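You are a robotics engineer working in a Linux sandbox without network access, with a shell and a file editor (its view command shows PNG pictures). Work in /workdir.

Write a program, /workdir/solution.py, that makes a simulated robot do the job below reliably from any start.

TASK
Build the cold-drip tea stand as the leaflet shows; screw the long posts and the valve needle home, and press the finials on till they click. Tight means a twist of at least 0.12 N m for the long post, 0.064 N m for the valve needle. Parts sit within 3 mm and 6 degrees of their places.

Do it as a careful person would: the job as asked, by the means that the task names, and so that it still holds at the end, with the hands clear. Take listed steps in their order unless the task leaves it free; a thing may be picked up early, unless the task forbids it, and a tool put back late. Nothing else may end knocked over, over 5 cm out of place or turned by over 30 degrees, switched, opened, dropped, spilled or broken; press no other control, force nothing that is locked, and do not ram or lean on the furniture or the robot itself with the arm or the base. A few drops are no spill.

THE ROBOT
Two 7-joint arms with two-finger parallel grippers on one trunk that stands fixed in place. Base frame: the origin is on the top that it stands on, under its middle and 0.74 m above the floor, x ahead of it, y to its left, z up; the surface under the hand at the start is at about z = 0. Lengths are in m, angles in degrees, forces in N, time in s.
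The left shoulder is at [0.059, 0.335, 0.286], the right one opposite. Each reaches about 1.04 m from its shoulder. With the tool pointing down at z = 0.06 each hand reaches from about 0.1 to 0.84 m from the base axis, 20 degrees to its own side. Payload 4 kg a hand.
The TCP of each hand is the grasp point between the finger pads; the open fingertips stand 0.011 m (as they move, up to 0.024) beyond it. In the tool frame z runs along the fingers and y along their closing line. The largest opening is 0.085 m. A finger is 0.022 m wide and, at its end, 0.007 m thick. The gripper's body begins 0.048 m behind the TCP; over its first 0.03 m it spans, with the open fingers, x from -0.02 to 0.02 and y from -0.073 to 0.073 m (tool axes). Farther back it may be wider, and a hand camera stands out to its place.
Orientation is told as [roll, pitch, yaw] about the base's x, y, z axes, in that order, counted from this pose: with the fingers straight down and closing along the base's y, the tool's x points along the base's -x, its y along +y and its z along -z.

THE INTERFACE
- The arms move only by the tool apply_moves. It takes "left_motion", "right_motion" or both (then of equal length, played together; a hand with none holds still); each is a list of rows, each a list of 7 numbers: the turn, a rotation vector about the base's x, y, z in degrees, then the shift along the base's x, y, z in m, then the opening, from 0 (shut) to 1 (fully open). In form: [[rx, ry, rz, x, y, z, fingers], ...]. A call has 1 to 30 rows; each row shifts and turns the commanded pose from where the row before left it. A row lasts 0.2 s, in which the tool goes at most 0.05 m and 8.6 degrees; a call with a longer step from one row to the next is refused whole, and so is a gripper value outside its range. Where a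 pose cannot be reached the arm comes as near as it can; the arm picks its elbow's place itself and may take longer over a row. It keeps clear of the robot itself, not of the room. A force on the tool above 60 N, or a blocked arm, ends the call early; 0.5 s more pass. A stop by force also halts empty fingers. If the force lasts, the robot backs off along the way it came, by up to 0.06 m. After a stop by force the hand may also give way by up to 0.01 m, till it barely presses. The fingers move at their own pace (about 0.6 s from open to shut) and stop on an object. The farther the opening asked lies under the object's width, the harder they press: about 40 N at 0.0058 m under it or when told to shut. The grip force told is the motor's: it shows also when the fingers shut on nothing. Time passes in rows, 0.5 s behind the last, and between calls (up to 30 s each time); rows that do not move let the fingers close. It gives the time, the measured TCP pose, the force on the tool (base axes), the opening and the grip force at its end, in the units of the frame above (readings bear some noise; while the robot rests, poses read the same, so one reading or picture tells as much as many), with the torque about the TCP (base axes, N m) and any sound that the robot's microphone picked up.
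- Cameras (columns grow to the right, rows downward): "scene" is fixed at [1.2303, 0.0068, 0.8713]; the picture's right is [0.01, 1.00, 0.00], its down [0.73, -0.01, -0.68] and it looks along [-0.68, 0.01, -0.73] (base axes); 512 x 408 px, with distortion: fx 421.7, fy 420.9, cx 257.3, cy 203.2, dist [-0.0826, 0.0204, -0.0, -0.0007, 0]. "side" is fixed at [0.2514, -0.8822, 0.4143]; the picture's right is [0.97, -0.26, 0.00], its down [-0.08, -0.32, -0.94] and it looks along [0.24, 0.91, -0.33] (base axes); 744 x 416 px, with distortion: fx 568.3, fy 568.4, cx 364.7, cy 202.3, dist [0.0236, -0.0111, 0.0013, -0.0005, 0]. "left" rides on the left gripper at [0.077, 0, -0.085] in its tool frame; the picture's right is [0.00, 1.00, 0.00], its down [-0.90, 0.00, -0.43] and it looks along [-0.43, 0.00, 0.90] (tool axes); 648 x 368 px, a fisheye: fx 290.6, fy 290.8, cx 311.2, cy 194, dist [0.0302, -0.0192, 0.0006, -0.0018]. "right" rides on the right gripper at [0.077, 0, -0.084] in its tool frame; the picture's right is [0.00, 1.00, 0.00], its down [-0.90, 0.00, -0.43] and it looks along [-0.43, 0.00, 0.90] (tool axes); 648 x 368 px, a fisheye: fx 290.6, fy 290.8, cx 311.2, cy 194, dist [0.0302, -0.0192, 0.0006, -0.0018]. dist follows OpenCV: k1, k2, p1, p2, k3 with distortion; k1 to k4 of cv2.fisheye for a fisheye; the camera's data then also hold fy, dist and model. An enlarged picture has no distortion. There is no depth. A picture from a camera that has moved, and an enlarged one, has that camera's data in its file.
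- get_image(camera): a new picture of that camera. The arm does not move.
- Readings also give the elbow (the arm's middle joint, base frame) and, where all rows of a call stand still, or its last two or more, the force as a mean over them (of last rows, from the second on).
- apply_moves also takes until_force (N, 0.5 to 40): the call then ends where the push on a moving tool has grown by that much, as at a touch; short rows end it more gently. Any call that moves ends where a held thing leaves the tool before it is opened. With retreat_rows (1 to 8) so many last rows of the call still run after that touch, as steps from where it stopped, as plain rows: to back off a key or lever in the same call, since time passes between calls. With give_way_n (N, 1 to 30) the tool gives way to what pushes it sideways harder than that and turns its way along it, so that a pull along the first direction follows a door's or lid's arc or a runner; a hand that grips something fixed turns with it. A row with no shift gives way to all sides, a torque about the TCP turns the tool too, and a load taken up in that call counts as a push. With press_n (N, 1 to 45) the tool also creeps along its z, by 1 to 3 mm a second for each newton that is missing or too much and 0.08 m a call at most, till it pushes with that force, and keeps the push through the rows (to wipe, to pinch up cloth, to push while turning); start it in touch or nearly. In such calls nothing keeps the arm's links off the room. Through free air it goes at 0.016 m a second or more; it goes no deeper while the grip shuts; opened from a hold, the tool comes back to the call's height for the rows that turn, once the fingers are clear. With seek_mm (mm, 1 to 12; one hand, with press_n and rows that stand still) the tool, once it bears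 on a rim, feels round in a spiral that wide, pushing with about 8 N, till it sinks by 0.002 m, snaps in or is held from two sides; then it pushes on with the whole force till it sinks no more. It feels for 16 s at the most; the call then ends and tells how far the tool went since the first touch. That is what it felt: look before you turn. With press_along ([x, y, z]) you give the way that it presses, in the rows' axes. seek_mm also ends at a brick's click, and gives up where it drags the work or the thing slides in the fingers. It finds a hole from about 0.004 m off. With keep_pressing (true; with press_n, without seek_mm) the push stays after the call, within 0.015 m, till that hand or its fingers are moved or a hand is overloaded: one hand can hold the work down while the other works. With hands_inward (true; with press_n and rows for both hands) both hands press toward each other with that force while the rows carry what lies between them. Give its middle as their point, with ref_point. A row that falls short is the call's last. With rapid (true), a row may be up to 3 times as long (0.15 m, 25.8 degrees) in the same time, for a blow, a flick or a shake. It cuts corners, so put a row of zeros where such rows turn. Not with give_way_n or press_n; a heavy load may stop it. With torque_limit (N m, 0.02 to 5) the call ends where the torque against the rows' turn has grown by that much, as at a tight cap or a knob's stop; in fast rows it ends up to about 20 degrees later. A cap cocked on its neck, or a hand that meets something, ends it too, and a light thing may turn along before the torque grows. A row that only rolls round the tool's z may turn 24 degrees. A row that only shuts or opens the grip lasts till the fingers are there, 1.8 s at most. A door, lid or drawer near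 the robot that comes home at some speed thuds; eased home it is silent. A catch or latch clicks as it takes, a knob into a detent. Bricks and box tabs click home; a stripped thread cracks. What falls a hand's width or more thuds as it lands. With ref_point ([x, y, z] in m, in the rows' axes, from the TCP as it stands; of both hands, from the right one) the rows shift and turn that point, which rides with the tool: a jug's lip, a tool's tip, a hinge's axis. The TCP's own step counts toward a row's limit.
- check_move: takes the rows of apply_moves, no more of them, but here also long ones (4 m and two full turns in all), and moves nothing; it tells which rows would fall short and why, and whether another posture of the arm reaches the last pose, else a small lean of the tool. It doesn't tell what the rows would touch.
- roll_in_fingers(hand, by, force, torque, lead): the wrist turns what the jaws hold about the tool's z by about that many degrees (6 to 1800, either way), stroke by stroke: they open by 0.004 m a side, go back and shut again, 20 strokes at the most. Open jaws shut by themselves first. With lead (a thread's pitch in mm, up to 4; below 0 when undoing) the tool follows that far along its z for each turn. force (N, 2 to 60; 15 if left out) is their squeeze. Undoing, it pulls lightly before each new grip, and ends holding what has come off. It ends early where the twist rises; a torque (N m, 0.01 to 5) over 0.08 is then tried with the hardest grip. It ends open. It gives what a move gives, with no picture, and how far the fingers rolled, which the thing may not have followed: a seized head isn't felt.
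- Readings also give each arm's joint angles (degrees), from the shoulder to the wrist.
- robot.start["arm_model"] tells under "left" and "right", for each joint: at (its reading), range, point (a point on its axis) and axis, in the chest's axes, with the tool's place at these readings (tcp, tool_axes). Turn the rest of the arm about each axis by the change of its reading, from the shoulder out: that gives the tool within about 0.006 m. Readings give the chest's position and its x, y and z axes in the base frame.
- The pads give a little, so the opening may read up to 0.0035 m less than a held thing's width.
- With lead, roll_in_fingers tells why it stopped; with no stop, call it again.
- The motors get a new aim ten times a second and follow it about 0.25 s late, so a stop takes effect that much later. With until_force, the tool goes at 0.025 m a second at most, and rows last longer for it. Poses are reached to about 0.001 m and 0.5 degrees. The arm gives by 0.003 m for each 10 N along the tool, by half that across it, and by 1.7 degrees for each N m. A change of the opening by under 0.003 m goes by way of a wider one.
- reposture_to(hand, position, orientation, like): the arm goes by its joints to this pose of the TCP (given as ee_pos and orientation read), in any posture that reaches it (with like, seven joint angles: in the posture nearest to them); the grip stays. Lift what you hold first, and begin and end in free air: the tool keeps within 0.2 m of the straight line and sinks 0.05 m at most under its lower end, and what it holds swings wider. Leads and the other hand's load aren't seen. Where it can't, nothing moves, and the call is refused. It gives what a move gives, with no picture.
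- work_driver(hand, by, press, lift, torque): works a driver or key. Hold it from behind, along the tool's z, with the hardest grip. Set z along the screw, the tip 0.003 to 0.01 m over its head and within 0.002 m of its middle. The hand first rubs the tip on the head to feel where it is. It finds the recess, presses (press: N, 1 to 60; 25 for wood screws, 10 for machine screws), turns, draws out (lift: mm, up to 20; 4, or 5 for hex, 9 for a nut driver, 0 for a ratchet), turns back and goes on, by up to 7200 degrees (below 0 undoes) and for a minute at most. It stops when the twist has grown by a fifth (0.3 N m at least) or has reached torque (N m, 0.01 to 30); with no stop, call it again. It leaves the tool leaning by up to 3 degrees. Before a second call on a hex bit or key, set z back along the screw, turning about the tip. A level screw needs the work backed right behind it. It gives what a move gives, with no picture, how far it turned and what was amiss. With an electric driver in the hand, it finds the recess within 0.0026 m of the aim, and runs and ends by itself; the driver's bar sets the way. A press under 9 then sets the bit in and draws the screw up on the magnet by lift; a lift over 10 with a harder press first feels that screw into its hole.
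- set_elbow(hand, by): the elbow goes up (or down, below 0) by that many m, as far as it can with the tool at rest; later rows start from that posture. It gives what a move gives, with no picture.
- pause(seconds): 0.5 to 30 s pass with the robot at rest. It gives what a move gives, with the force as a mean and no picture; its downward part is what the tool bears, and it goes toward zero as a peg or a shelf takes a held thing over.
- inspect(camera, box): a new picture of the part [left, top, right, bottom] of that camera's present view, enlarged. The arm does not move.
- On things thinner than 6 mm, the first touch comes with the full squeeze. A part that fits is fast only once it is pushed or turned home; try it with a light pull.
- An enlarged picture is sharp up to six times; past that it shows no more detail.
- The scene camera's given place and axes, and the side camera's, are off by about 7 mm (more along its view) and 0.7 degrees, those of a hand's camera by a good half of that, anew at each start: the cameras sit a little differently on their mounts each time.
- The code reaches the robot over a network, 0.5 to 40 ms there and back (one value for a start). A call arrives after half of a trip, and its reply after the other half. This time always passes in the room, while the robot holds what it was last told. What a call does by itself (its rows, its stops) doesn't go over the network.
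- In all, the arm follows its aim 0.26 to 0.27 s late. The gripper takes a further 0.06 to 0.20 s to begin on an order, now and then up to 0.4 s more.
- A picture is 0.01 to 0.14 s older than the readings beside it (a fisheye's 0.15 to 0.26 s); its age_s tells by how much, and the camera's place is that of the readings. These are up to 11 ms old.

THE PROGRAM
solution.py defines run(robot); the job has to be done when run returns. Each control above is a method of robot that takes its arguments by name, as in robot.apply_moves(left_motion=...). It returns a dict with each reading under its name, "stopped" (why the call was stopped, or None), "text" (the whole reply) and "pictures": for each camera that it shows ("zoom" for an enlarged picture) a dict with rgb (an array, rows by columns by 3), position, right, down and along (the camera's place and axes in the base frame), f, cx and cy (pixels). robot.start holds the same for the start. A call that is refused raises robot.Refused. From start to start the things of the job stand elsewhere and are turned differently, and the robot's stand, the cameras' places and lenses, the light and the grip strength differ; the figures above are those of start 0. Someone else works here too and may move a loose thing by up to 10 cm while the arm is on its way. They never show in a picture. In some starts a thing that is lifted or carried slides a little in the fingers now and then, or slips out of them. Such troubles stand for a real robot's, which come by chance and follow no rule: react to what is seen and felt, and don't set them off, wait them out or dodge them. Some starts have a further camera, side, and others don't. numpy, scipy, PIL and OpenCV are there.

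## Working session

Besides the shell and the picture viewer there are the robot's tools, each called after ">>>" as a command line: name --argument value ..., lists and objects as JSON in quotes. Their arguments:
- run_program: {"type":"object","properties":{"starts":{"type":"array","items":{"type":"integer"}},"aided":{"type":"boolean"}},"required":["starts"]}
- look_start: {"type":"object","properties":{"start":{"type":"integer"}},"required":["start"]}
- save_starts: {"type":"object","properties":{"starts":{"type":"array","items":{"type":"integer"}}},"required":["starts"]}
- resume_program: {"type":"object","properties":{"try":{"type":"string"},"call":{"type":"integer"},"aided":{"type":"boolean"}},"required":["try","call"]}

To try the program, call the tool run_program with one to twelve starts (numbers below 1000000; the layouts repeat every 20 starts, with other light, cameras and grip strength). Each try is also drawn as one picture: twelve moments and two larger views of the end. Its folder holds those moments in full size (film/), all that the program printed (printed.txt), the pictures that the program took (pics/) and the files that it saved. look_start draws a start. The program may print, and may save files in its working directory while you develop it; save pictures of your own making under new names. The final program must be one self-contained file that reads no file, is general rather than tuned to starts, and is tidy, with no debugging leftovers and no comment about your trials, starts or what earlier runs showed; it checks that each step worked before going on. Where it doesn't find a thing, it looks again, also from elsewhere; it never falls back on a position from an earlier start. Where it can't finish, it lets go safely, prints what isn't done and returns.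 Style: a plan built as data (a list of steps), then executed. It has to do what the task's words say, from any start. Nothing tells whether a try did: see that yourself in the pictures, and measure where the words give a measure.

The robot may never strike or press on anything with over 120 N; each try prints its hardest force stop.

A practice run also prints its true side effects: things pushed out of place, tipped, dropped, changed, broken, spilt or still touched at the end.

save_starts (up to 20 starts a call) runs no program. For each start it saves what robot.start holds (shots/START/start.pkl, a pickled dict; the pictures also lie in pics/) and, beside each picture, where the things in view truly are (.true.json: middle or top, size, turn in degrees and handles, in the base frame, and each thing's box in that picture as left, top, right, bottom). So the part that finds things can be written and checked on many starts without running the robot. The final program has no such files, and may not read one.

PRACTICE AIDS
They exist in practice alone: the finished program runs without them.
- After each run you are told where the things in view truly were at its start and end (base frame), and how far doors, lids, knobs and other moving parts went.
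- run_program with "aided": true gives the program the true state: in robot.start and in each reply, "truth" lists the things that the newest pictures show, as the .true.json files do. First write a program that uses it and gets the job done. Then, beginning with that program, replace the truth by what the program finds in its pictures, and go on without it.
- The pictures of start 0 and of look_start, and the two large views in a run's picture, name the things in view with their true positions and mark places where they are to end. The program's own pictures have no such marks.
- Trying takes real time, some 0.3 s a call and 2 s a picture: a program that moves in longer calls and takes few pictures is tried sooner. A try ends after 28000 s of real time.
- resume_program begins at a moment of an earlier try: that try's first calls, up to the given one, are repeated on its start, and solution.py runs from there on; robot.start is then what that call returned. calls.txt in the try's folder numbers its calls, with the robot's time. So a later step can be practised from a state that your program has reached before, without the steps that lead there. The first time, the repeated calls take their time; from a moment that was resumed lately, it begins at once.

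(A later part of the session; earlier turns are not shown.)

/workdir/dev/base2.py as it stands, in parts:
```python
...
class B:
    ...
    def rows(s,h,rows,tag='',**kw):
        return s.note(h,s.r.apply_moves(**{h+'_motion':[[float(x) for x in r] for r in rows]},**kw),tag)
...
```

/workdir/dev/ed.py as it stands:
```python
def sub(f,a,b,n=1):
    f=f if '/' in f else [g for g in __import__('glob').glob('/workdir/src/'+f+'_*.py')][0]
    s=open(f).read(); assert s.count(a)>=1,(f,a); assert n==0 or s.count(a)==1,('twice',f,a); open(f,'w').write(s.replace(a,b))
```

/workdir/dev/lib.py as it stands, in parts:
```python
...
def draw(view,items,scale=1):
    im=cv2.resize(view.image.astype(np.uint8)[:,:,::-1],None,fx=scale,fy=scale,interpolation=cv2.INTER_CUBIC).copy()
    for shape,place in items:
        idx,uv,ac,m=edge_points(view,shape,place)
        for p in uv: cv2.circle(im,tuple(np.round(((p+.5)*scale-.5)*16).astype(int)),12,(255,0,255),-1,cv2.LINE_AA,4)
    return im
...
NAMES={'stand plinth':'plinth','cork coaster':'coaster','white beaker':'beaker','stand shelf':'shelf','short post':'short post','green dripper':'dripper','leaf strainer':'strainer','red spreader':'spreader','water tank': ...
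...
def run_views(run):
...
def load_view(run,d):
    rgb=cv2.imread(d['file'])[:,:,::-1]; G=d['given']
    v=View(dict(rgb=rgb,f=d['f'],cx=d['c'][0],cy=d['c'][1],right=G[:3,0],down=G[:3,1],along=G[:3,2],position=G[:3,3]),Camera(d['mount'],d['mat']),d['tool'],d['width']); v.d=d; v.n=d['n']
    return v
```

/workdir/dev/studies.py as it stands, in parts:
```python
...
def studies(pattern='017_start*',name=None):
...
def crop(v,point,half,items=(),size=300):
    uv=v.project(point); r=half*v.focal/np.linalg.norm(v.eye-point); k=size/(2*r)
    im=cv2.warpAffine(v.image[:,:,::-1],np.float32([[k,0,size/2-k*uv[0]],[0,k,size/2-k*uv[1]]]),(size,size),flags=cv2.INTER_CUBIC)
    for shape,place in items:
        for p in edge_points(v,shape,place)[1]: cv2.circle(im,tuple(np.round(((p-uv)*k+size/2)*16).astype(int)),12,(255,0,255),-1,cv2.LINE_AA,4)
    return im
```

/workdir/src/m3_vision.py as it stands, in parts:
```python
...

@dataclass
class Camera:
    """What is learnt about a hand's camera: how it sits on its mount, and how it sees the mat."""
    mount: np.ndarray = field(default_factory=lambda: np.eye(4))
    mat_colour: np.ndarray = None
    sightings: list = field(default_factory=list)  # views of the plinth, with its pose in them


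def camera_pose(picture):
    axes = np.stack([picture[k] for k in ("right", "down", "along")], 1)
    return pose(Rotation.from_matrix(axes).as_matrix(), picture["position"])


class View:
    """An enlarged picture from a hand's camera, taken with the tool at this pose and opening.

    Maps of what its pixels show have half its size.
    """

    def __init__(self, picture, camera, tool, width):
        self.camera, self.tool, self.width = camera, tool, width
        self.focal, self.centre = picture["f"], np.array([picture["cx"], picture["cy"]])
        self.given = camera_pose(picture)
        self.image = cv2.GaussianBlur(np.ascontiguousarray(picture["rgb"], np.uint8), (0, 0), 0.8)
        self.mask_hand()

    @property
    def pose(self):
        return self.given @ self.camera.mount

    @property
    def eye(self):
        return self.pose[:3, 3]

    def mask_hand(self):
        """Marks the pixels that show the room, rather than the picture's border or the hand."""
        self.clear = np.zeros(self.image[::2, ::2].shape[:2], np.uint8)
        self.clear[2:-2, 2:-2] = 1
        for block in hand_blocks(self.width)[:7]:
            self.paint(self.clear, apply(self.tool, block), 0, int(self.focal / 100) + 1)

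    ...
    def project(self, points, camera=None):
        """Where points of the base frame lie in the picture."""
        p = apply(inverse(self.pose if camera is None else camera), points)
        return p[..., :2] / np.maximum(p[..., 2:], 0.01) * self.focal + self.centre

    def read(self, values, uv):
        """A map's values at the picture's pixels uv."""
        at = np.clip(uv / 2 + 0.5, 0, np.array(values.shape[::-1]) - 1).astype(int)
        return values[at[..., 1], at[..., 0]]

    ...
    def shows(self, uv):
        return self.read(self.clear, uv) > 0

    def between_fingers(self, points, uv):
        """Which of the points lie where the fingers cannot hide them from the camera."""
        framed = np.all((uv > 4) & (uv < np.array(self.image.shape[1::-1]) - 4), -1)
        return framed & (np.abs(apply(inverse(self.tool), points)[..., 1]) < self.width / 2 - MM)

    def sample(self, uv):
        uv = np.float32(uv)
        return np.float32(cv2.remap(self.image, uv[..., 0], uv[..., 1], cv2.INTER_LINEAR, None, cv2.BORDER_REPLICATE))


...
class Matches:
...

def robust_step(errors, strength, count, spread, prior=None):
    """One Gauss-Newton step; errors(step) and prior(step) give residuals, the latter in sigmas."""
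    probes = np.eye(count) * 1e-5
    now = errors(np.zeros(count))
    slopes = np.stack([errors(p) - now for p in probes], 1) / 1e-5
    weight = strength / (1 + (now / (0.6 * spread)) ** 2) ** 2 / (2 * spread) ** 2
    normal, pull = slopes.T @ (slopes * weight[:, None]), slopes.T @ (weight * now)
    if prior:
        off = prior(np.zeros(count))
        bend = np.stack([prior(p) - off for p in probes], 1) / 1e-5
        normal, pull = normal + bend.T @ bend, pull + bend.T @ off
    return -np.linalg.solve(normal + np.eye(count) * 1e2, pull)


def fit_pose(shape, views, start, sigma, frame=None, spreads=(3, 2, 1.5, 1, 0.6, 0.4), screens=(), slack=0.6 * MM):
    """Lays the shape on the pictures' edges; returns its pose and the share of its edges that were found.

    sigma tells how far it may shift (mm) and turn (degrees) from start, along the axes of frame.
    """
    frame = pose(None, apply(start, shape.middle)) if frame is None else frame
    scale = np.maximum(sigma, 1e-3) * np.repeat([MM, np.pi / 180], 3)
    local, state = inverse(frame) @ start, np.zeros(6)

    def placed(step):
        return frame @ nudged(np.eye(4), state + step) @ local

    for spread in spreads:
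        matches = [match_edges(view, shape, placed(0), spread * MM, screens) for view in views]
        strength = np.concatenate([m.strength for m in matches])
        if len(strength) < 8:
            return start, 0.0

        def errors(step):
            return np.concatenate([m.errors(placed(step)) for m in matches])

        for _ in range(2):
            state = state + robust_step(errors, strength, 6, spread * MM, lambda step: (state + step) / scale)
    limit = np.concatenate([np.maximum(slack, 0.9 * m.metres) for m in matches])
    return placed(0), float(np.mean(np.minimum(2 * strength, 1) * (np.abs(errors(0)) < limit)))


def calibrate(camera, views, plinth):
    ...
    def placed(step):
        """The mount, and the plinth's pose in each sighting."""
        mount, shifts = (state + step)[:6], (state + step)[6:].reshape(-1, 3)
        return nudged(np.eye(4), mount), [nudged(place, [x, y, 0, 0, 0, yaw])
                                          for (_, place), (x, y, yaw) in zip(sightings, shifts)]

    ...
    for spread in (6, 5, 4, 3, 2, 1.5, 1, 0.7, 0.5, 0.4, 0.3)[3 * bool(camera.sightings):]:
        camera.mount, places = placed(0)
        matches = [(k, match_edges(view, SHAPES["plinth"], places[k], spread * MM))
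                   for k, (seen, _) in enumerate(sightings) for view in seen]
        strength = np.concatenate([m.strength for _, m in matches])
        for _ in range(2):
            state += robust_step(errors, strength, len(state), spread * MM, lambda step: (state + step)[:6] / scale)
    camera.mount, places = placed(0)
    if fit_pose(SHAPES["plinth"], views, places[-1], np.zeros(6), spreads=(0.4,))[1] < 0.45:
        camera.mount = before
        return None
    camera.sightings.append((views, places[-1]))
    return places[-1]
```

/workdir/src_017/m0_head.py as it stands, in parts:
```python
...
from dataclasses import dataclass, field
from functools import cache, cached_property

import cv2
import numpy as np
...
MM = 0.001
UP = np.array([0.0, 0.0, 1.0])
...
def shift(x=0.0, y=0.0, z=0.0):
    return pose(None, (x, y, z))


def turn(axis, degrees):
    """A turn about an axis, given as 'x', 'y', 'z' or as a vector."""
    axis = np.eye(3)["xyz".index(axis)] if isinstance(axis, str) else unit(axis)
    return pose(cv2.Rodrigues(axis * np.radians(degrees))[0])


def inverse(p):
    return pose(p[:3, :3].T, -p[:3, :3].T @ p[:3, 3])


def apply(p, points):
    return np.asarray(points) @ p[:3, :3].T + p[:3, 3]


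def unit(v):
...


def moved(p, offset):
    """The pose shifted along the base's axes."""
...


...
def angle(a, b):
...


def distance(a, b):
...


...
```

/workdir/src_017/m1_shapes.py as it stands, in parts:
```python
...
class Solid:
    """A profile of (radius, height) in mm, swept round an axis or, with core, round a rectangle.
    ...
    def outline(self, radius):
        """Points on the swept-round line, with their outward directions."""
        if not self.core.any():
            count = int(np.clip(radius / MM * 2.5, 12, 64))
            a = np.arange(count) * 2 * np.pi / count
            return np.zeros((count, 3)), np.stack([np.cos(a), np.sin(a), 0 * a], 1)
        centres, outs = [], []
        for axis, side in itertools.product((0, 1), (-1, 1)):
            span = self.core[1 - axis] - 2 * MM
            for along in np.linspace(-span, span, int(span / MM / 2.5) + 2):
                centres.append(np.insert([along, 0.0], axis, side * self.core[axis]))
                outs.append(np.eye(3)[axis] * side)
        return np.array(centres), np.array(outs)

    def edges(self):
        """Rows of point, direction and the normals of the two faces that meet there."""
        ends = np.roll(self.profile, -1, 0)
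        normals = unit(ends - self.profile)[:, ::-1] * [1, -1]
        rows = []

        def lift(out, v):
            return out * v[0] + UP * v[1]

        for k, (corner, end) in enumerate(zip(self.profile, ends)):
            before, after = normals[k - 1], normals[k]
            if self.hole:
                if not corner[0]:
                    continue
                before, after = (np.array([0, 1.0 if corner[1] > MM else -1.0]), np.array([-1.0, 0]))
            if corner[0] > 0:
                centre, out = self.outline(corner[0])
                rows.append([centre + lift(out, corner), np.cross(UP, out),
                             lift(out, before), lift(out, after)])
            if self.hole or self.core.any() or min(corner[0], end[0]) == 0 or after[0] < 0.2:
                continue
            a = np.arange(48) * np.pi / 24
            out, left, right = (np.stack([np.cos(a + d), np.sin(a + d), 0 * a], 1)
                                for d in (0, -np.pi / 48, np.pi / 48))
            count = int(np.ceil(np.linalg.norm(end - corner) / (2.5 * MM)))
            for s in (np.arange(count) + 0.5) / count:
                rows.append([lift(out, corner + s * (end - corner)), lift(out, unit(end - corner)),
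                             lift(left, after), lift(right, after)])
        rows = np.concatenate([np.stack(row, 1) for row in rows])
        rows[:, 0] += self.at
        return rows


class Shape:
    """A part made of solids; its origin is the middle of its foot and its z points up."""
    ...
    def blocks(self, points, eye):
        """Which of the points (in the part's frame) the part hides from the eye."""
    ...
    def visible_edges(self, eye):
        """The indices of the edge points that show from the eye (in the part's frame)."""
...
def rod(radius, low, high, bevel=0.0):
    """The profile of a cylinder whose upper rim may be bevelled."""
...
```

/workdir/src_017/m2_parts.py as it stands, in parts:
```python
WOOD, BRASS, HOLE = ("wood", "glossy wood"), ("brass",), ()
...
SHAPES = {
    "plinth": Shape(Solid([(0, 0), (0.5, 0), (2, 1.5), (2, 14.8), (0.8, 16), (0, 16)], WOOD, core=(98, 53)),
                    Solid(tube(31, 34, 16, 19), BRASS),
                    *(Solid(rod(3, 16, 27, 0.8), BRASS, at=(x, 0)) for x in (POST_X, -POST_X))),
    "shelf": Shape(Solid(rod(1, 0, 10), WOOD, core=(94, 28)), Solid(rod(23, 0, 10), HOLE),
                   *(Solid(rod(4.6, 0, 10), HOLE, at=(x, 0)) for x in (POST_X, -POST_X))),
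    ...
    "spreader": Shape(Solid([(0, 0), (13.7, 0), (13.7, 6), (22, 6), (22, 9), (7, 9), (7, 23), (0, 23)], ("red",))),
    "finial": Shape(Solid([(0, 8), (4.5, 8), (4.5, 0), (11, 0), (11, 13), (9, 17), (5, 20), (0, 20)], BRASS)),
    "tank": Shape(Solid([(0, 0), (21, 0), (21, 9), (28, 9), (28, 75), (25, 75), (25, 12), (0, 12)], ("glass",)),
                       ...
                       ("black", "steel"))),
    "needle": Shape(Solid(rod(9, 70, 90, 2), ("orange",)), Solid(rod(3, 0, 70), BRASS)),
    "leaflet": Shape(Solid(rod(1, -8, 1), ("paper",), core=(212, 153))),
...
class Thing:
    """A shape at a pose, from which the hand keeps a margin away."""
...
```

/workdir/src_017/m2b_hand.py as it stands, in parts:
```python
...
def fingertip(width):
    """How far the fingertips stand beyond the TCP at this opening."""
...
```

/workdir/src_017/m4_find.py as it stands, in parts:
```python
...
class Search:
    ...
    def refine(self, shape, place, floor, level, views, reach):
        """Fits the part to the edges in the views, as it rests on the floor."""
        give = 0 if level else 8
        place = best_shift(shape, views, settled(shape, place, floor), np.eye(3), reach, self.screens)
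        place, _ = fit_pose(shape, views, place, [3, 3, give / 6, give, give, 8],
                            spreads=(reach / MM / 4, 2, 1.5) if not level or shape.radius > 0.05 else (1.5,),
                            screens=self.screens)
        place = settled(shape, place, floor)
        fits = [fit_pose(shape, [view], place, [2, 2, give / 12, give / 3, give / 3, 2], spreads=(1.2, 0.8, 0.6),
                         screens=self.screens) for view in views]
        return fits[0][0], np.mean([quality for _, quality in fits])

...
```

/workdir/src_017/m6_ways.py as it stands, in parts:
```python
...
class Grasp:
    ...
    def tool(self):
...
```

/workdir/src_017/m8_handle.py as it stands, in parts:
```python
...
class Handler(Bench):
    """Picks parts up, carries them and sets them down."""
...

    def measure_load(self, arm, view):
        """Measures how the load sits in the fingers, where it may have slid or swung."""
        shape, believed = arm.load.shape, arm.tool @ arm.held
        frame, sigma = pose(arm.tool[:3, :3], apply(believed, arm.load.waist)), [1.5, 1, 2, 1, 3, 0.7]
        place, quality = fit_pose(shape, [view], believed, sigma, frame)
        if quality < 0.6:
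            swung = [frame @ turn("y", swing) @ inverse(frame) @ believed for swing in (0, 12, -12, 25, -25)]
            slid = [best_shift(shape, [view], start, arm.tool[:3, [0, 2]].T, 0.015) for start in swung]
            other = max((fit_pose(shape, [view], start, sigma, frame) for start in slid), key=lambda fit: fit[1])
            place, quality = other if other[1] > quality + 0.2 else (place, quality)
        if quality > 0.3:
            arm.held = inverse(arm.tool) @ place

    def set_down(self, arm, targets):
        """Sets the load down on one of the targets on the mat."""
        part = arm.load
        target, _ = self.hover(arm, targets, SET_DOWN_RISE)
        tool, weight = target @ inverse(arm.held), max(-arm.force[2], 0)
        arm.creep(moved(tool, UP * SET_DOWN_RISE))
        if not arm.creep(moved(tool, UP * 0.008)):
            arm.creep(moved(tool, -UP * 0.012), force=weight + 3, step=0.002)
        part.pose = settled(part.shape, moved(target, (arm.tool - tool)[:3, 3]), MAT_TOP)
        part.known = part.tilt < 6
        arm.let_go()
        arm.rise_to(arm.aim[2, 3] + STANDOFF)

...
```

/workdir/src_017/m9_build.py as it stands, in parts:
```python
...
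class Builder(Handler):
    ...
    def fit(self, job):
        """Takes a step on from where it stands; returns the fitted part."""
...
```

View /workdir/pics/sv.png

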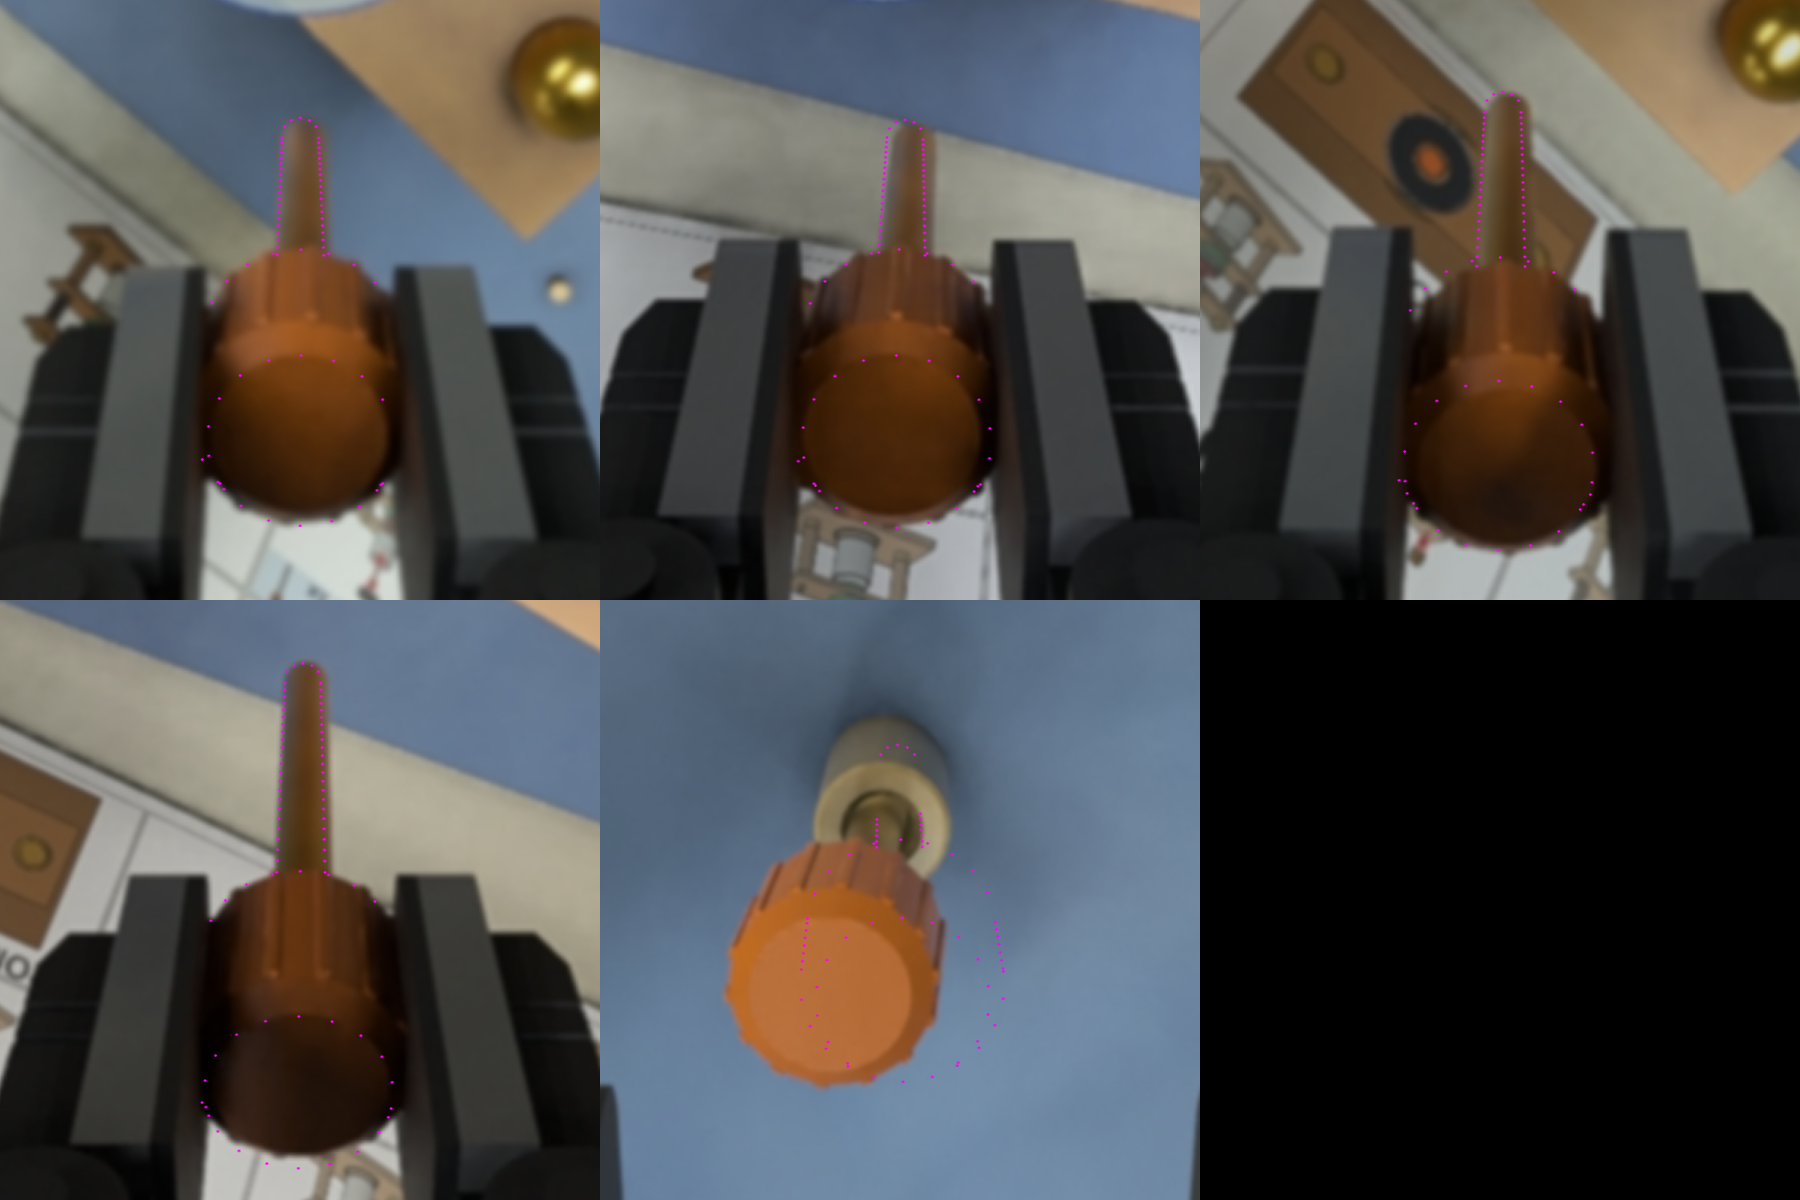

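```bash
cd /workdir; python3 - <<'E'
exec(open('/workdir/dev/ed.py').read())
sub('m2','''    "finial": Shape(Solid([(0, 8), (4.5, 8), (4.5, 0), (11, 0), (11, 13), (9, 17), (5, 20), (0, 20)], BRASS)),''',
'''    "finial": Shape(Solid([(0, 9), (4.3, 9), (4.3, 1), (5.4, 1), (5.4, 0), (11, 0), (11, 8.3), (10.6, 8.6), (11, 8.9),
                           (11, 12.6), (8.2, 17.6), (3.5, 19.7), (0, 20)], BRASS)),''')
sub('m2','''    "needle": Shape(Solid(rod(9, 70, 90, 2), ("orange",)), Solid(rod(3, 0, 70), BRASS)),''',
'''    "needle": Shape(Solid([(0, 70), (9, 70), (9, 86.5), (7.2, 90), (0, 90)], ("orange",)), Solid(rod(3, 0, 70), BRASS)),''')
sub('m0','''from functools import cache, cached_property
''','''from functools import cache, cached_property
from typing import NamedTuple
''')
sub('m1','''        """Points on the swept-round line, with their outward directions."""
        if not self.core.any():
            count = int(np.clip(radius / MM * 2.5, 12, 64))
            a = np.arange(count) * 2 * np.pi / count
            return np.zeros((count, 3)), np.stack([np.cos(a), np.sin(a), 0 * a], 1)
''','''        """Points on the swept-round line, their outward directions and their spacing."""
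        if not self.core.any():
            count = int(np.clip(radius / MM * 3, 12, 64))
            a = np.arange(count) * 2 * np.pi / count
            return np.zeros((count, 3)), np.stack([np.cos(a), np.sin(a), 0 * a], 1), radius * a[1]
''')
sub('m1','''        return np.array(centres), np.array(outs)
''','''        return np.array(centres), np.array(outs), 5 * MM
''')
sub('m1','''        """Rows of point, direction and the normals of the two faces that meet there."""''','''        """Rows of point, the stretch of edge that it stands for, and the normals of the faces that meet there."""''')
sub('m1','''                centre, out = self.outline(corner[0])
                rows.append([centre + lift(out, corner), np.cross(UP, out),
''','''                centre, out, spacing = self.outline(corner[0])
                rows.append([centre + lift(out, corner), np.cross(UP, out) * spacing,
''')
sub('m1','''lift(out, unit(end - corner)),''','''lift(out, (end - corner) / count),''')
s=open('/workdir/src/m3_vision.py').read()
a=s.index('@dataclass\nclass Matches'); b=s.index('def robust_step')
s=s[:a]+'''@dataclass
class Edges:
    """The edge points of a shape that a view shows, and where and how clearly they were found in it."""
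    view: View
    point: np.ndarray  # in the shape's frame
    pixel: np.ndarray
    across: np.ndarray
    metres: np.ndarray  # a pixel's size there
    length: np.ndarray  # of the edge that the point stands for, as it is seen
    strength: np.ndarray = None

    def errors(self, place, camera=None):
        uv = self.view.project(apply(place, self.point), camera)
        return np.sum((uv - self.pixel) * self.across, 1) * self.metres


class Fit(NamedTuple):
    """A pose laid on pictures, the share of the shape's edges that were found, and the length of all of them."""
    place: np.ndarray
    quality: float
    length: float

    @property
    def evidence(self):
        """Edges that are found speak for the pose, and those that are missing against it."""
        return self.length * (self.quality - 0.35)


def edges_in_view(view, shape, place, screens=()):
    """The edges that the shape would show at that place, behind the screens (shape, pose)."""
    index = shape.visible_edges(apply(inverse(place), view.eye))
    points = apply(place, shape.point[index])
    uv = view.project(points)
    along = view.project(points + shape.tangent[index] @ place[:3, :3].T) - uv
    metres = (points - view.eye) @ view.pose[:3, 2] / view.focal
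    length = np.linalg.norm(along, axis=1) * metres
    keep = view.shows_points(points, uv) & (length > 0.2 * np.linalg.norm(shape.tangent[index], axis=1))
    for other, other_place in screens:
        back = inverse(other_place)
        keep[keep] = ~other.blocks(apply(back, points[keep]), apply(back, view.eye))
    across = unit(along[keep])[:, ::-1] * [1, -1]
    return Edges(view, shape.point[index[keep]], uv[keep], across, metres[keep], length[keep], np.zeros(keep.sum()))


ASKEW = float(os.environ.get("ASKEW", 1.0))
def match_edges(view, shape, place, spread, screens=()):
    """Looks across each edge of the shape, about spread metres far, for an edge in the picture that runs alike."""
    edges = edges_in_view(view, shape, place, screens)
    if not len(edges.point):
        return edges
    sigma = max(spread / np.median(edges.metres), 1.0)
    step = max(0.5, sigma / 12)
    offsets = np.arange(-int(2.5 * sigma / step) - 3, int(2.5 * sigma / step) + 4) * step
    line = edges.pixel[:, None] + edges.across[:, None] * offsets[:, None]
    aside = (edges.across[:, ::-1] * [1, -1])[:, None] * 1.5
    left, middle, right = (view.sample(line + k * aside) for k in (-1, 0, 1))
    colours = (left + middle + right) / 3
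    slope = np.linalg.norm(colours[:, 2:] - colours[:, :-2], axis=2) / (2 * step)
    slope -= ASKEW * np.linalg.norm(left - right, axis=2)[:, 1:-1] / 3
    slope /= 40 + colours[:, 1:-1].mean(2)
    peak = (slope[:, 1:-1] > slope[:, :-2]) & (slope[:, 1:-1] >= slope[:, 2:])
    merit = peak * np.minimum(slope[:, 1:-1], 0.15) * np.exp(-0.5 * (offsets[2:-2] / sigma) ** 2)
    best, row = merit.argmax(1) + 1, np.arange(len(line))
    a, b, c = slope[row, best - 1], slope[row, best], slope[row, best + 1]
    offset = offsets[best + 1] + step * np.clip(0.5 * (a - c) / (a - 2 * b + c - 1e-9), -0.5, 0.5)
    edges.pixel = edges.pixel + edges.across * offset[:, None]
    edges.strength = np.clip((b - 0.01) / 0.04, 0, 1) * (merit.max(1) > 0)
    return edges


def best_shift(shape, views, place, axes, reach, screens=(), steps=8):
    """The pose shifted along two axes, by up to reach, to where the pictures have most of the shape's edges."""
    span = np.linspace(-reach, reach, 2 * steps + 1)
    shifts = (span[:, None, None] * axes[0] + span[:, None] * axes[1]).reshape(-1, 3)
    merit = np.zeros(len(shifts))
    for view in views:
        edges = edges_in_view(view, shape, place, screens)
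        if len(edges.point):
            points = apply(place, edges.point[::2])[:, None] + shifts
            uv = view.project(points)
            half = max(0.6 * reach / steps / np.median(edges.metres), 1.0) * edges.across[::2, None]
            a, b = view.sample(uv + half), view.sample(uv - half)
            contrast = np.linalg.norm(a - b, axis=2) / (40 + (a + b).mean(2) / 2)
            merit += np.average(np.minimum(contrast, 0.3) * view.shows_points(points, uv), 0, edges.length[::2])
    return moved(place, shifts[np.argmax(merit * (1 - 0.05 * np.linalg.norm(shifts, axis=1) / reach))])


'''+s[b:]
open('/workdir/src/m3_vision.py','w').write(s)
sub('m3','''    def between_fingers(self, points, uv):
        """Which of the points lie where the fingers cannot hide them from the camera."""
        framed = np.all((uv > 4) & (uv < np.array(self.image.shape[1::-1]) - 4), -1)
        return framed & (np.abs(apply(inverse(self.tool), points)[..., 1]) < self.width / 2 - MM)
''','''    def shows_points(self, points, uv):
        """The same for points at these pixels; the fingers cannot hide what lies between them."""
        framed = np.all((uv > 4) & (uv < np.array(self.image.shape[1::-1]) - 4), -1)
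        between = np.abs((points - self.tool[:3, 3]) @ self.tool[:3, 1]) < self.width / 2 - MM
        return self.shows(uv) | framed & between
''')
sub('m3','''    """Lays the shape on the pictures' edges; returns its pose and the share of its edges that were found.
''','''    """Lays the shape on the pictures' edges.
''')
sub('m3','''            return start, 0.0
''','''            return Fit(start, 0.0, 0.0)
''')
sub('m3','''    return placed(0), float(np.mean(np.minimum(2 * strength, 1) * (np.abs(errors(0)) < limit)))
''','''    length, found = np.concatenate([m.length for m in matches]), np.abs(errors(0)) < limit
    return Fit(placed(0), np.average(np.minimum(2 * strength, 1) * found, weights=length), length.sum())
''')
sub('m3','''spreads=(0.4,))[1] < 0.45''','''spreads=(0.4,)).quality < 0.45''')
sub('m4','''        place, _ = fit_pose(shape, views, place, [3, 3, give / 6, give, give, 8],
                            spreads=(reach / MM / 4, 2, 1.5) if not level or shape.radius > 0.05 else (1.5,),
                            screens=self.screens)
''','''        place = fit_pose(shape, views, place, [3, 3, give / 6, give, give, 8], screens=self.screens,
                         spreads=(reach / MM / 4, 2, 1.5) if not level or shape.radius > 0.05 else (1.5,)).place
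''')
sub('m4','''np.mean([quality for _, quality in fits])''','''np.mean([fit.quality for fit in fits])''')
E
sed -i 's/idx,uv,ac,m=edge_points(view,shape,place)/uv=edges_in_view(view,shape,place).pixel/' dev/lib.py; sed -i 's/edge_points(v,shape,place)\[1\]/edges_in_view(v,shape,place).pixel/' dev/studies.py
cat > dev/t24.py <<'E'
exec(open('/workdir/dev/lib.py').read()); exec(open('/workdir/dev/studies.py').read())
# hover views with a load: quality at the believed pose
import collections
R=collections.defaultdict(list)
for run in sorted(os.path.basename(p) for p in glob.glob('/workdir/runs/017_start*')):
    for n,d in run_views(run).items():
        if not d['load'] or d['f']<300: continue
        v=load_view(run,d); sh=SHAPES[d['load']]; part=Thing(d['load'])
        held=d['held']; place=d['tool']@held
        f=fit_pose(sh,[v],place,[1.5,1,2,1,3,.7],pose(d['tool'][:3,:3],apply(place,part.waist)))
        T=d['truth']['things'] if isinstance(d['truth'],dict) else d['truth']
        T=[t for t in T if NAMES.get(t['name'])==d['load']]; c=apply(f.place,sh.middle)
        e=min([np.array(t['centre'])-c for t in T],key=np.linalg.norm,default=np.zeros(3))*1000
        R[d['load']].append(f"{run[-3:]}/{n} q{f.quality:.2f} L{f.length*1000:.0f} e{np.linalg.norm(e):.1f}")
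for k,v in R.items(): print(k,' | '.join(v))
E
ASKEW=1 python3 dev/t24.py
```

```text
long post 100/95 q0.93 L198 e1.2 | 100/146 q0.94 L159 e1.9 | 101/106 q0.97 L176 e1.3 | 101/162 q0.97 L189 e0.8 | 101/176 q0.99 L160 e1.8 | 102/85 q0.81 L160 e1.4 | 102/137 q0.94 L163 e2.1 | 103/86 q0.96 L168 e0.7 | 103/163 q0.92 L162 e2.6 | 103/172 q0.69 L187 e1.8 | 103/175 q0.76 L167 e5.4 | 106/163 q0.95 L174 e0.7 | 106/218 q1.00 L171 e2.1 | 108/75 q0.96 L164 e0.7 | 108/127 q0.99 L171 e1.9 | 111/86 q0.98 L193 e2.0 | 111/138 q0.34 L172 e26.2 | 111/146 q0.31 L196 e23.5 | 111/155 q0.28 L197 e20.0 | 111/158 q0.63 L144 e8.6 | 111/172 q0.97 L197 e1.8 | 115/77 q0.96 L200 e1.4 | 115/131 q0.97 L163 e0.6 | 119/183 q0.96 L199 e1.7 | 119/232 q0.93 L163 e1.1
coaster 100/204 q0.97 L174 e1.4 | 101/229 q0.84 L203 e1.5 | 102/186 q0.70 L198 e2.0 | 102/200 q0.76 L219 e2.4 | 106/272 q0.72 L223 e3.1 | 108/186 q0.94 L211 e1.1 | 115/194 q0.98 L155 e1.4 | 115/208 q1.00 L213 e1.3 | 115/222 q0.91 L220 e1.4 | 119/284 q0.98 L149 e1.4 | 119/298 q0.93 L223 e1.5 | 119/312 q0.87 L221 e1.7
beaker 101/291 q0.93 L434 e1.4 | 102/217 q0.89 L453 e0.8 | 106/363 q0.94 L402 e1.9 | 108/203 q0.95 L364 e1.0 | 115/239 q0.85 L433 e1.3 | 119/331 q0.92 L429 e1.2
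shelf 101/308 q0.90 L621 e1.3 | 101/459 q0.88 L607 e0.9 | 102/234 q0.90 L621 e0.8 | 102/342 q0.94 L674 e1.9 | 106/380 q0.93 L581 e0.9 | 106/585 q0.91 L580 e1.1 | 108/222 q0.99 L617 e0.8 | 108/334 q0.98 L640 e1.5 | 115/258 q0.89 L582 e0.3 | 115/367 q0.88 L607 e1.4 | 119/348 q0.89 L616 e0.8 | 119/583 q0.78 L607 e1.6
dripper 101/327 q0.83 L425 e1.2 | 102/251 q0.85 L439 e0.7 | 106/397 q0.87 L417 e1.8 | 108/244 q0.87 L434 e1.4 | 115/277 q0.93 L380 e0.9 | 119/367 q0.83 L437 e1.5
strainer 101/344 q0.88 L421 e1.1 | 102/268 q0.77 L423 e0.4 | 106/414 q0.82 L408 e1.5 | 108/261 q0.89 L409 e2.0 | 115/294 q0.75 L420 e0.4 | 119/442 q0.90 L421 e1.1 | 119/456 q0.70 L422 e1.7
spreader 101/361 q0.84 L167 e1.5 | 102/285 q0.89 L175 e1.6 | 106/431 q0.81 L174 e0.8 | 108/278 q0.87 L176 e2.1 | 115/311 q0.56 L157 e1.6 | 119/473 q0.81 L169 e2.3
short post 101/378 q0.98 L130 e2.9 | 101/395 q0.23 L138 e20.0 | 101/398 q0.62 L170 e18.1 | 101/423 q0.99 L147 e1.0 | 101/437 q0.95 L134 e0.8 | 102/302 q0.66 L131 e1.4 | 102/320 q0.95 L125 e1.7 | 106/455 q0.82 L144 e1.2 | 106/481 q1.00 L147 e0.7 | 106/499 q0.94 L135 e1.1 | 106/529 q0.91 L180 e1.4 | 106/553 q0.96 L138 e1.4 | 106/567 q0.59 L134 e1.3 | 108/295 q0.97 L132 e2.6 | 108/313 q0.99 L127 e1.8 | 115/328 q0.95 L133 e1.1 | 115/349 q1.00 L130 e1.4 | 119/490 q0.74 L130 e1.7 | 119/507 q0.87 L135 e1.2 | 119/549 q0.58 L144 e2.2 | 119/563 q0.87 L125 e0.9
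finial 101/476 q0.78 L98 e1.3 | 101/503 q0.88 L54 e1.5 | 101/526 q0.97 L97 e1.0 | 101/540 q0.91 L99 e0.8 | 102/361 q0.45 L97 e0.9 | 106/618 q0.85 L90 e2.6 | 106/645 q0.79 L92 e1.0 | 108/364 q0.76 L85 e1.3 | 108/391 q0.60 L99 e1.1 | 115/393 q0.74 L97 e0.7 | 115/419 q0.72 L222 e3.0 | 115/442 q0.77 L174 e0.8 | 115/465 q0.82 L93 e1.7 | 115/489 q0.53 L102 e2.3 | 115/492 q0.46 L98 e13.2 | 115/503 q0.35 L81 e12.6 | 115/506 q0.39 L83 e11.3 | 115/509 q0.00 L0 e12.0 | 115/512 q0.00 L0 e11.4 | 115/515 q0.55 L83 e11.7 | 115/527 q0.56 L83 e11.7 | 115/539 q0.36 L83 e11.7 | 119/600 q0.58 L103 e1.7 | 119/629 q0.65 L214 e1.3 | 119/653 q1.00 L94 e0.5 | 119/667 q0.86 L96 e0.8
tank 101/560 q0.89 L706 e1.3 | 106/662 q0.62 L757 e1.4 | 106/685 q0.52 L748 e2.0 | 106/699 q0.77 L764 e1.6 | 108/408 q0.83 L765 e2.0 | 119/687 q0.74 L776 e1.9
needle 101/577 q0.92 L114 e0.0 | 106/716 q0.86 L118 e0.0 | 108/425 q0.92 L122 e0.0 | 119/704 q0.61 L111 e0.0 | 119/707 q0.51 L84 e0.0
lid 101/632 q0.71 L250 e1.9 | 106/784 q0.88 L268 e1.2 | 108/470 q0.85 L237 e1.1
```

```bash
cd /workdir; python3 - <<'E'
exec(open('/workdir/dev/ed.py').read())
s=open('/workdir/src/m8_handle.py').read()
a=s.index('    def measure_load'); b=s.index('    def set_down')
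s=s[:a]+'''    def measure_load(self, arm, view):
        """Measures how the load sits in the fingers, where it may have slid or swung."""
        shape, believed, (x, y, z) = arm.load.shape, arm.tool @ arm.held, arm.tool[:3, :3].T
        pads = arm.tool @ shift(z=fingertip(arm.width) - 0.012)

        def laid(start):
            return fit_pose(shape, [view], start, [1.5, 1, 2, 1, 3, 0.7], pads, spreads=(2, 1.5, 1, 0.6, 0.4))

        fit = max(laid(believed), laid(best_shift(shape, [view], believed, (x, y), 0.003)), key=Fit.evidence)
        if fit.quality < 0.8:
            starts = [moved(pads @ turn("y", swing) @ inverse(pads) @ believed, -UP * slide)
                      for swing in (0, 12, -12, 25, -25, 40, -40, 55, -55) for slide in (0, 0.022)]
            fits = [laid(best_shift(shape, [view], start, (x, z), 0.013)) for start in starts]
            other = max(fits, key=Fit.evidence)
            if other.quality > 0.6 and other.evidence() > fit.evidence() + 0.2 * fit.length:
                fit = other
        if fit.quality > 0.45:
            arm.held = inverse(arm.tool) @ fit.place

'''+s[b:]
open('/workdir/src/m8_handle.py','w').write(s)
sub('m3','''    @property
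    def evidence(self):''','''    def evidence(self):''')
E
cat > dev/t25.py <<'E'
exec(open('/workdir/dev/lib.py').read()); exec(open('/workdir/dev/studies.py').read())
import collections,types,time
R=collections.defaultdict(list); mode=sys.argv[1]; only=sys.argv[3:] 
rng=np.random.default_rng(0); t0=time.time(); N=0
for run in sorted(os.path.basename(p) for p in glob.glob(f'/workdir/runs/{sys.argv[2]}_start*')):
    for n,d in run_views(run).items():
        if not d['load'] or only and d['load'] not in only or np.abs(d['tool'][2,3]-.36)<.02 and d['f']>600 and 0: continue
        v=load_view(run,d); sh=SHAPES[d['load']]; part=Thing(d['load'])
        arm=types.SimpleNamespace(load=part,tool=d['tool'],held=d['held'],width=d['width'])
        Handler.measure_load(None,arm,v); N+=1
        T=d['truth']['things'] if isinstance(d['truth'],dict) else d['truth']
        T=[t for t in T if NAMES.get(t['name'])==d['load']]; p=arm.tool@arm.held; c=apply(p,sh.middle)
        t=min(T,key=lambda t:np.linalg.norm(t['centre']-c),default=dict(centre=c,tilt=angle(p[:3,2],UP)))
        e=np.linalg.norm(t['centre']-c)*1000; a=abs(t['tilt']-angle(p[:3,2],UP))
        jump=distance(arm.held,d['held'])*1000
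        if e>3 or a>3 or jump>5: R[d['load']].append(f"{run[-3:]}/{n} e{e:.1f} a{a:.0f} jump{jump:.0f}")
        elif mode=='sim':
            true=arm.held
            for k in range(2):
                slide,swing,dx=(rng.uniform(4,26),0,0) if k==0 else (rng.uniform(0,8),rng.uniform(-30,30),rng.uniform(-4,4))
                if sh.height<0.05: slide/=3
                pads=shift(z=fingertip(arm.width)-0.012)
                arm.held=inverse(arm.tool)@moved(arm.tool@pads@turn('y',swing)@inverse(pads)@shift(dx*MM)@true,UP*slide*MM); e0=distance(arm.held,true)*1000
                Handler.measure_load(None,arm,v); N+=1
                e=distance(arm.held,true)*1000; a=angle(arm.held[:3,2],true[:3,2])
                if e>2.5 or a>4: R[d['load']].append(f"SIM {run[-3:]}/{n} s{slide:.0f} w{swing:.0f} e{e0:.0f}>{e:.1f} a{a:.0f}")
for k,v in R.items(): print(k,' | '.join(v))
print(N,'calls',time.time()-t0)
E
OMP_NUM_THREADS=1 python3 dev/t25.py sim 017
```

```text
long post SIM 100/95 s2 w-28 e42>4.4 a2 | SIM 100/146 s7 w6 e13>12.0 a5 | SIM 101/176 s5 w0 e5>3.7 a1 | SIM 101/176 s1 w10 e15>4.1 a1 | SIM 102/85 s4 w0 e4>4.0 a1 | SIM 102/85 s7 w29 e46>6.7 a3 | SIM 102/137 s7 w0 e7>7.2 a0 | SIM 102/137 s8 w23 e36>2.8 a1 | SIM 103/86 s7 w-27 e38>5.3 a2 | SIM 103/163 s7 w-29 e43>6.8 a4 | 103/172 e2.5 a4 jump2 | 103/175 e5.2 a3 jump0 | SIM 106/218 s1 w22 e26>13.2 a9 | SIM 108/127 s6 w-1 e7>6.0 a1 | SIM 111/86 s1 w-7 e13>8.7 a5 | 111/138 e1.2 a1 jump25 | 111/146 e23.3 a9 jump0 | 111/155 e11.8 a3 jump15 | 111/158 e7.5 a3 jump2 | SIM 111/172 s3 w-5 e7>5.0 a3 | SIM 115/77 s7 w0 e7>7.0 a0 | SIM 115/131 s5 w-28 e37>5.4 a3 | SIM 119/183 s7 w-9 e17>4.1 a1 | SIM 119/232 s5 w-1 e6>5.7 a1
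coaster SIM 100/204 s5 w0 e5>4.1 a0 | SIM 100/204 s2 w19 e6>2.2 a5 | SIM 101/229 s1 w30 e12>3.0 a3 | SIM 102/186 s1 w18 e10>9.8 a18 | SIM 102/200 s1 w-3 e3>2.7 a3 | SIM 106/272 s4 w0 e4>3.3 a1 | SIM 108/186 s3 w18 e7>4.0 a37 | SIM 115/194 s6 w0 e6>3.2 a24 | SIM 115/222 s7 w0 e7>8.5 a1 | SIM 119/312 s2 w9 e5>11.7 a5
strainer SIM 101/344 s1 w6 e4>1.4 a5 | SIM 106/414 s6 w0 e6>4.4 a0 | SIM 115/294 s4 w0 e4>3.1 a0 | SIM 119/442 s2 w20 e19>4.1 a3 | SIM 119/456 s6 w0 e6>6.7 a1 | SIM 119/456 s2 w19 e16>13.2 a19
spreader SIM 101/361 s4 w0 e4>4.2 a1 | SIM 101/361 s2 w-16 e6>3.8 a16 | SIM 102/285 s3 w0 e3>2.9 a1 | SIM 106/431 s8 w0 e8>2.6 a1 | SIM 106/431 s1 w-22 e8>4.2 a21 | SIM 108/278 s1 w18 e6>1.1 a4 | SIM 115/311 s5 w0 e5>5.2 a0 | SIM 115/311 s0 w-20 e5>4.3 a20 | SIM 119/473 s7 w0 e7>3.8 a1
short post SIM 101/378 s7 w17 e14>4.1 a3 | 101/395 e6.2 a3 jump6 | 101/398 e17.9 a2 jump1 | SIM 101/437 s6 w-16 e19>17.9 a16 | SIM 102/302 s7 w0 e7>7.3 a0 | SIM 102/302 s2 w5 e5>6.5 a4 | SIM 106/455 s20 w0 e20>18.5 a11 | SIM 106/455 s1 w-6 e2>15.9 a6 | SIM 106/481 s16 w0 e16>2.9 a1 | SIM 106/481 s5 w-18 e12>4.6 a6 | SIM 106/499 s16 w0 e16>3.2 a2 | SIM 106/499 s1 w29 e24>3.4 a2 | SIM 106/553 s11 w0 e11>8.5 a1 | SIM 106/553 s2 w10 e11>6.5 a1 | 108/295 e3.0 a1 jump1 | SIM 108/313 s12 w0 e12>3.4 a1 | SIM 108/313 s3 w2 e3>3.0 a1 | SIM 115/328 s4 w-17 e15>8.2 a8 | SIM 115/349 s4 w0 e4>4.6 a1 | SIM 115/349 s6 w13 e14>3.4 a1 | SIM 119/490 s8 w-24 e26>4.6 a1 | SIM 119/507 s8 w-14 e6>4.7 a1 | SIM 119/549 s8 w0 e8>5.9 a12 | SIM 119/549 s5 w28 e22>20.9 a27 | SIM 119/563 s26 w0 e26>3.2 a2 | SIM 119/563 s5 w29 e26>2.6 a2
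finial SIM 101/476 s4 w0 e4>12.2 a25 | SIM 101/476 s2 w-18 e3>10.3 a19 | SIM 101/503 s4 w0 e4>3.6 a0 | SIM 101/503 s0 w8 e6>3.2 a7 | SIM 101/540 s6 w0 e6>6.5 a1 | SIM 102/361 s5 w0 e5>4.0 a26 | SIM 102/361 s2 w21 e3>31.7 a20 | 106/618 e3.2 a1 jump1 | SIM 106/645 s2 w-25 e8>9.5 a36 | 108/364 e1.9 a5 jump2 | SIM 108/391 s2 w19 e10>3.0 a6 | SIM 115/393 s4 w0 e4>4.5 a0 | 115/419 e3.1 a15 jump1 | SIM 115/442 s6 w0 e6>6.0 a1 | SIM 115/442 s2 w-22 e5>5.1 a3 | 115/465 e3.0 a0 jump2 | 115/489 e1.2 a89 jump1 | 115/492 e6.7 a30 jump8 | 115/503 e1.5 a35 jump12 | 115/506 e10.7 a88 jump1 | 115/509 e39.5 a89 jump30 | 115/512 e11.4 a76 jump0 | 115/515 e11.7 a88 jump1 | 115/527 e11.7 a90 jump0 | 115/539 e9.9 a90 jump3 | SIM 119/600 s5 w0 e5>7.7 a54 | SIM 119/600 s1 w17 e2>25.3 a16 | SIM 119/629 s6 w0 e6>5.3 a12 | SIM 119/629 s1 w10 e3>7.9 a22 | SIM 119/653 s2 w-5 e2>2.0 a5 | SIM 119/667 s6 w0 e6>2.2 a11 | SIM 119/667 s2 w14 e4>5.9 a14
tank SIM 101/560 s4 w2 e6>3.8 a1 | 106/685 e3.3 a3 jump2 | SIM 108/408 s3 w29 e32>32.2 a29
needle SIM 101/577 s13 w0 e13>3.3 a1 | SIM 106/716 s5 w-0 e5>4.1 a0 | SIM 108/425 s15 w0 e15>15.0 a1 | SIM 108/425 s6 w25 e37>4.0 a1 | SIM 119/704 s19 w0 e19>4.4 a0 | SIM 119/704 s2 w28 e43>11.6 a3 | 119/707 e0.0 a0 jump16
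lid SIM 101/632 s2 w26 e14>8.1 a14 | SIM 108/470 s2 w-12 e3>2.6 a11
beaker SIM 102/217 s5 w0 e5>3.9 a0 | SIM 102/217 s6 w7 e5>2.7 a3 | SIM 115/239 s2 w-19 e14>1.6 a5
shelf SIM 106/585 s2 w-19 e5>8.0 a7 | SIM 108/222 s2 w-7 e3>3.4 a7
dripper SIM 119/367 s7 w-7 e9>6.9 a6
357 calls 84.02072787284851
```

```bash
cd /workdir; python3 - <<'E'
exec(open('/workdir/dev/ed.py').read())
s=open('/workdir/src/m8_handle.py').read()
a=s.index('    def measure_load'); b=s.index('    def set_down')
s=s[:a]+'''    def measure_load(self, arm, view):
        """Measures how the load sits in the fingers, where it may have slid down or swung."""
        shape, believed, across = arm.load.shape, arm.tool @ arm.held, arm.tool[:3, 1]
        pads = arm.tool @ shift(z=fingertip(arm.width) - 0.012)
        whole = edges_in_view(view, shape, believed).length.sum() + MM

        def trial(swing, slide, doubt):
            """The best fit after that swing and up to that slide, and how much speaks for it."""
            start = moved(pads @ turn("y", swing) @ inverse(pads) @ believed, -UP * slide / 2)
            start = best_shift(shape, [view], start, (UP * slide / 0.036, across / 8), 0.018)
            fit = fit_pose(shape, [view], start, [1, 1, 2 if slide else 1, 0.7, 3 if swing else 1, 0.5], pads,
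                           spreads=(2, 1.5, 1, 0.6, 0.4))
            aside = apply(fit.place - start, arm.load.waist)[:2]
            return fit.evidence / whole - doubt - np.sum((aside / 0.006) ** 2), fit

        trials = [trial(0, 0, 0), trial(0, 0.012, 0.08), trial(0, 0.036, 0.1)]
        if max(merit for merit, _ in trials) < 0.25:
            trials += [trial(swing * way, 0.036, 0.25) for swing in (6, 12, 19, 27, 36, 46, 58) for way in (1, -1)]
        _, fit = max(trials, key=lambda trial: trial[0])
        if fit.quality > 0.45:
            arm.held = inverse(arm.tool) @ fit.place

'''+s[b:]
open('/workdir/src/m8_handle.py','w').write(s)
sub('m3','''    def evidence(self):''','''    @property
    def evidence(self):''')
E
sed -i 's/rng.uniform(-4,4))/rng.uniform(-1,1))/' dev/t25.py; OMP_NUM_THREADS=1 python3 dev/t25.py sim 017
```

```text
coaster SIM 101/229 s1 w30 e9>33.5 a3 | SIM 102/186 s3 w23 e10>3.5 a3 | 102/200 e4.2 a4 jump2 | SIM 106/272 s2 w-29 e10>3.1 a3 | SIM 108/186 s2 w-24 e8>2.9 a4 | 115/194 e1.5 a10 jump4 | SIM 119/298 s0 w5 e1>0.8 a5
beaker SIM 101/291 s19 w0 e19>2.7 a0
dripper SIM 101/327 s7 w26 e21>7.5 a5
short post 101/395 e17.6 a1 jump18 | 101/398 e18.0 a3 jump1 | SIM 101/423 s0 w-10 e9>9.0 a10 | SIM 101/437 s6 w-16 e16>5.0 a1 | SIM 102/320 s2 w23 e19>2.5 a3 | SIM 106/455 s1 w23 e6>2.7 a3 | SIM 106/481 s8 w26 e20>5.5 a5 | SIM 106/499 s23 w0 e23>10.8 a0 | SIM 106/529 s1 w-6 e6>5.5 a6 | SIM 108/295 s1 w13 e10>10.3 a13 | SIM 119/507 s8 w-24 e8>10.0 a6 | SIM 119/549 s8 w-14 e15>8.9 a14 | SIM 119/563 s5 w28 e23>22.6 a28
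finial SIM 101/476 s2 w-18 e5>11.7 a18 | 101/503 e4.7 a2 jump4 | SIM 101/526 s0 w8 e4>4.7 a8 | 102/361 e2.5 a7 jump3 | 108/364 e1.0 a5 jump1 | SIM 108/391 s0 w15 e5>8.4 a15 | SIM 115/393 s2 w13 e4>1.0 a6 | 115/419 e3.1 a15 jump0 | SIM 115/465 s3 w25 e5>4.7 a25 | 115/489 e2.4 a89 jump0 | 115/492 e13.3 a85 jump1 | 115/503 e16.1 a88 jump5 | 115/506 e11.3 a88 jump0 | 115/509 e41.1 a89 jump31 | 115/512 e11.4 a76 jump0 | 115/515 e12.0 a88 jump1 | 115/527 e11.8 a90 jump1 | 115/539 e11.6 a90 jump0 | SIM 119/600 s2 w8 e3>3.4 a8 | SIM 119/629 s1 w17 e2>2.7 a17 | SIM 119/653 s1 w10 e5>3.2 a10 | SIM 119/667 s2 w-5 e2>1.3 a5
tank SIM 101/560 s8 w27 e29>5.4 a1 | 106/685 e3.5 a3 jump2 | SIM 108/408 s6 w19 e21>4.5 a0 | SIM 119/687 s5 w14 e15>4.1 a1
needle SIM 101/577 s21 w0 e21>20.6 a0 | SIM 101/577 s4 w2 e5>5.1 a2 | SIM 106/716 s4 w25 e37>3.4 a1 | SIM 108/425 s3 w29 e43>3.5 a0 | SIM 119/704 s2 w-16 e24>23.4 a16 | 119/707 e0.0 a0 jump16
lid SIM 101/632 s2 w13 e6>1.9 a7
long post SIM 102/85 s6 w26 e38>5.8 a1 | SIM 102/137 s7 w29 e42>4.3 a7 | SIM 103/86 s4 w-13 e19>19.0 a13 | SIM 103/163 s5 w28 e39>4.5 a0 | 103/172 e2.6 a1 jump6 | 103/175 e5.1 a3 jump0 | SIM 111/86 s6 w-12 e19>19.2 a12 | 111/138 e1.6 a1 jump25 | 111/146 e23.3 a9 jump0 | 111/155 e5.9 a8 jump21 | 111/158 e8.0 a3 jump2 | SIM 119/183 s6 w-22 e32>4.5 a2
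strainer SIM 106/414 s1 w-14 e12>11.9 a14 | SIM 108/261 s2 w-7 e7>7.9 a7 | SIM 119/442 s2 w-7 e6>6.0 a6
spreader SIM 106/431 s1 w-9 e3>2.7 a9 | SIM 115/311 s1 w-19 e8>7.0 a19
355 calls 53.54268741607666
```

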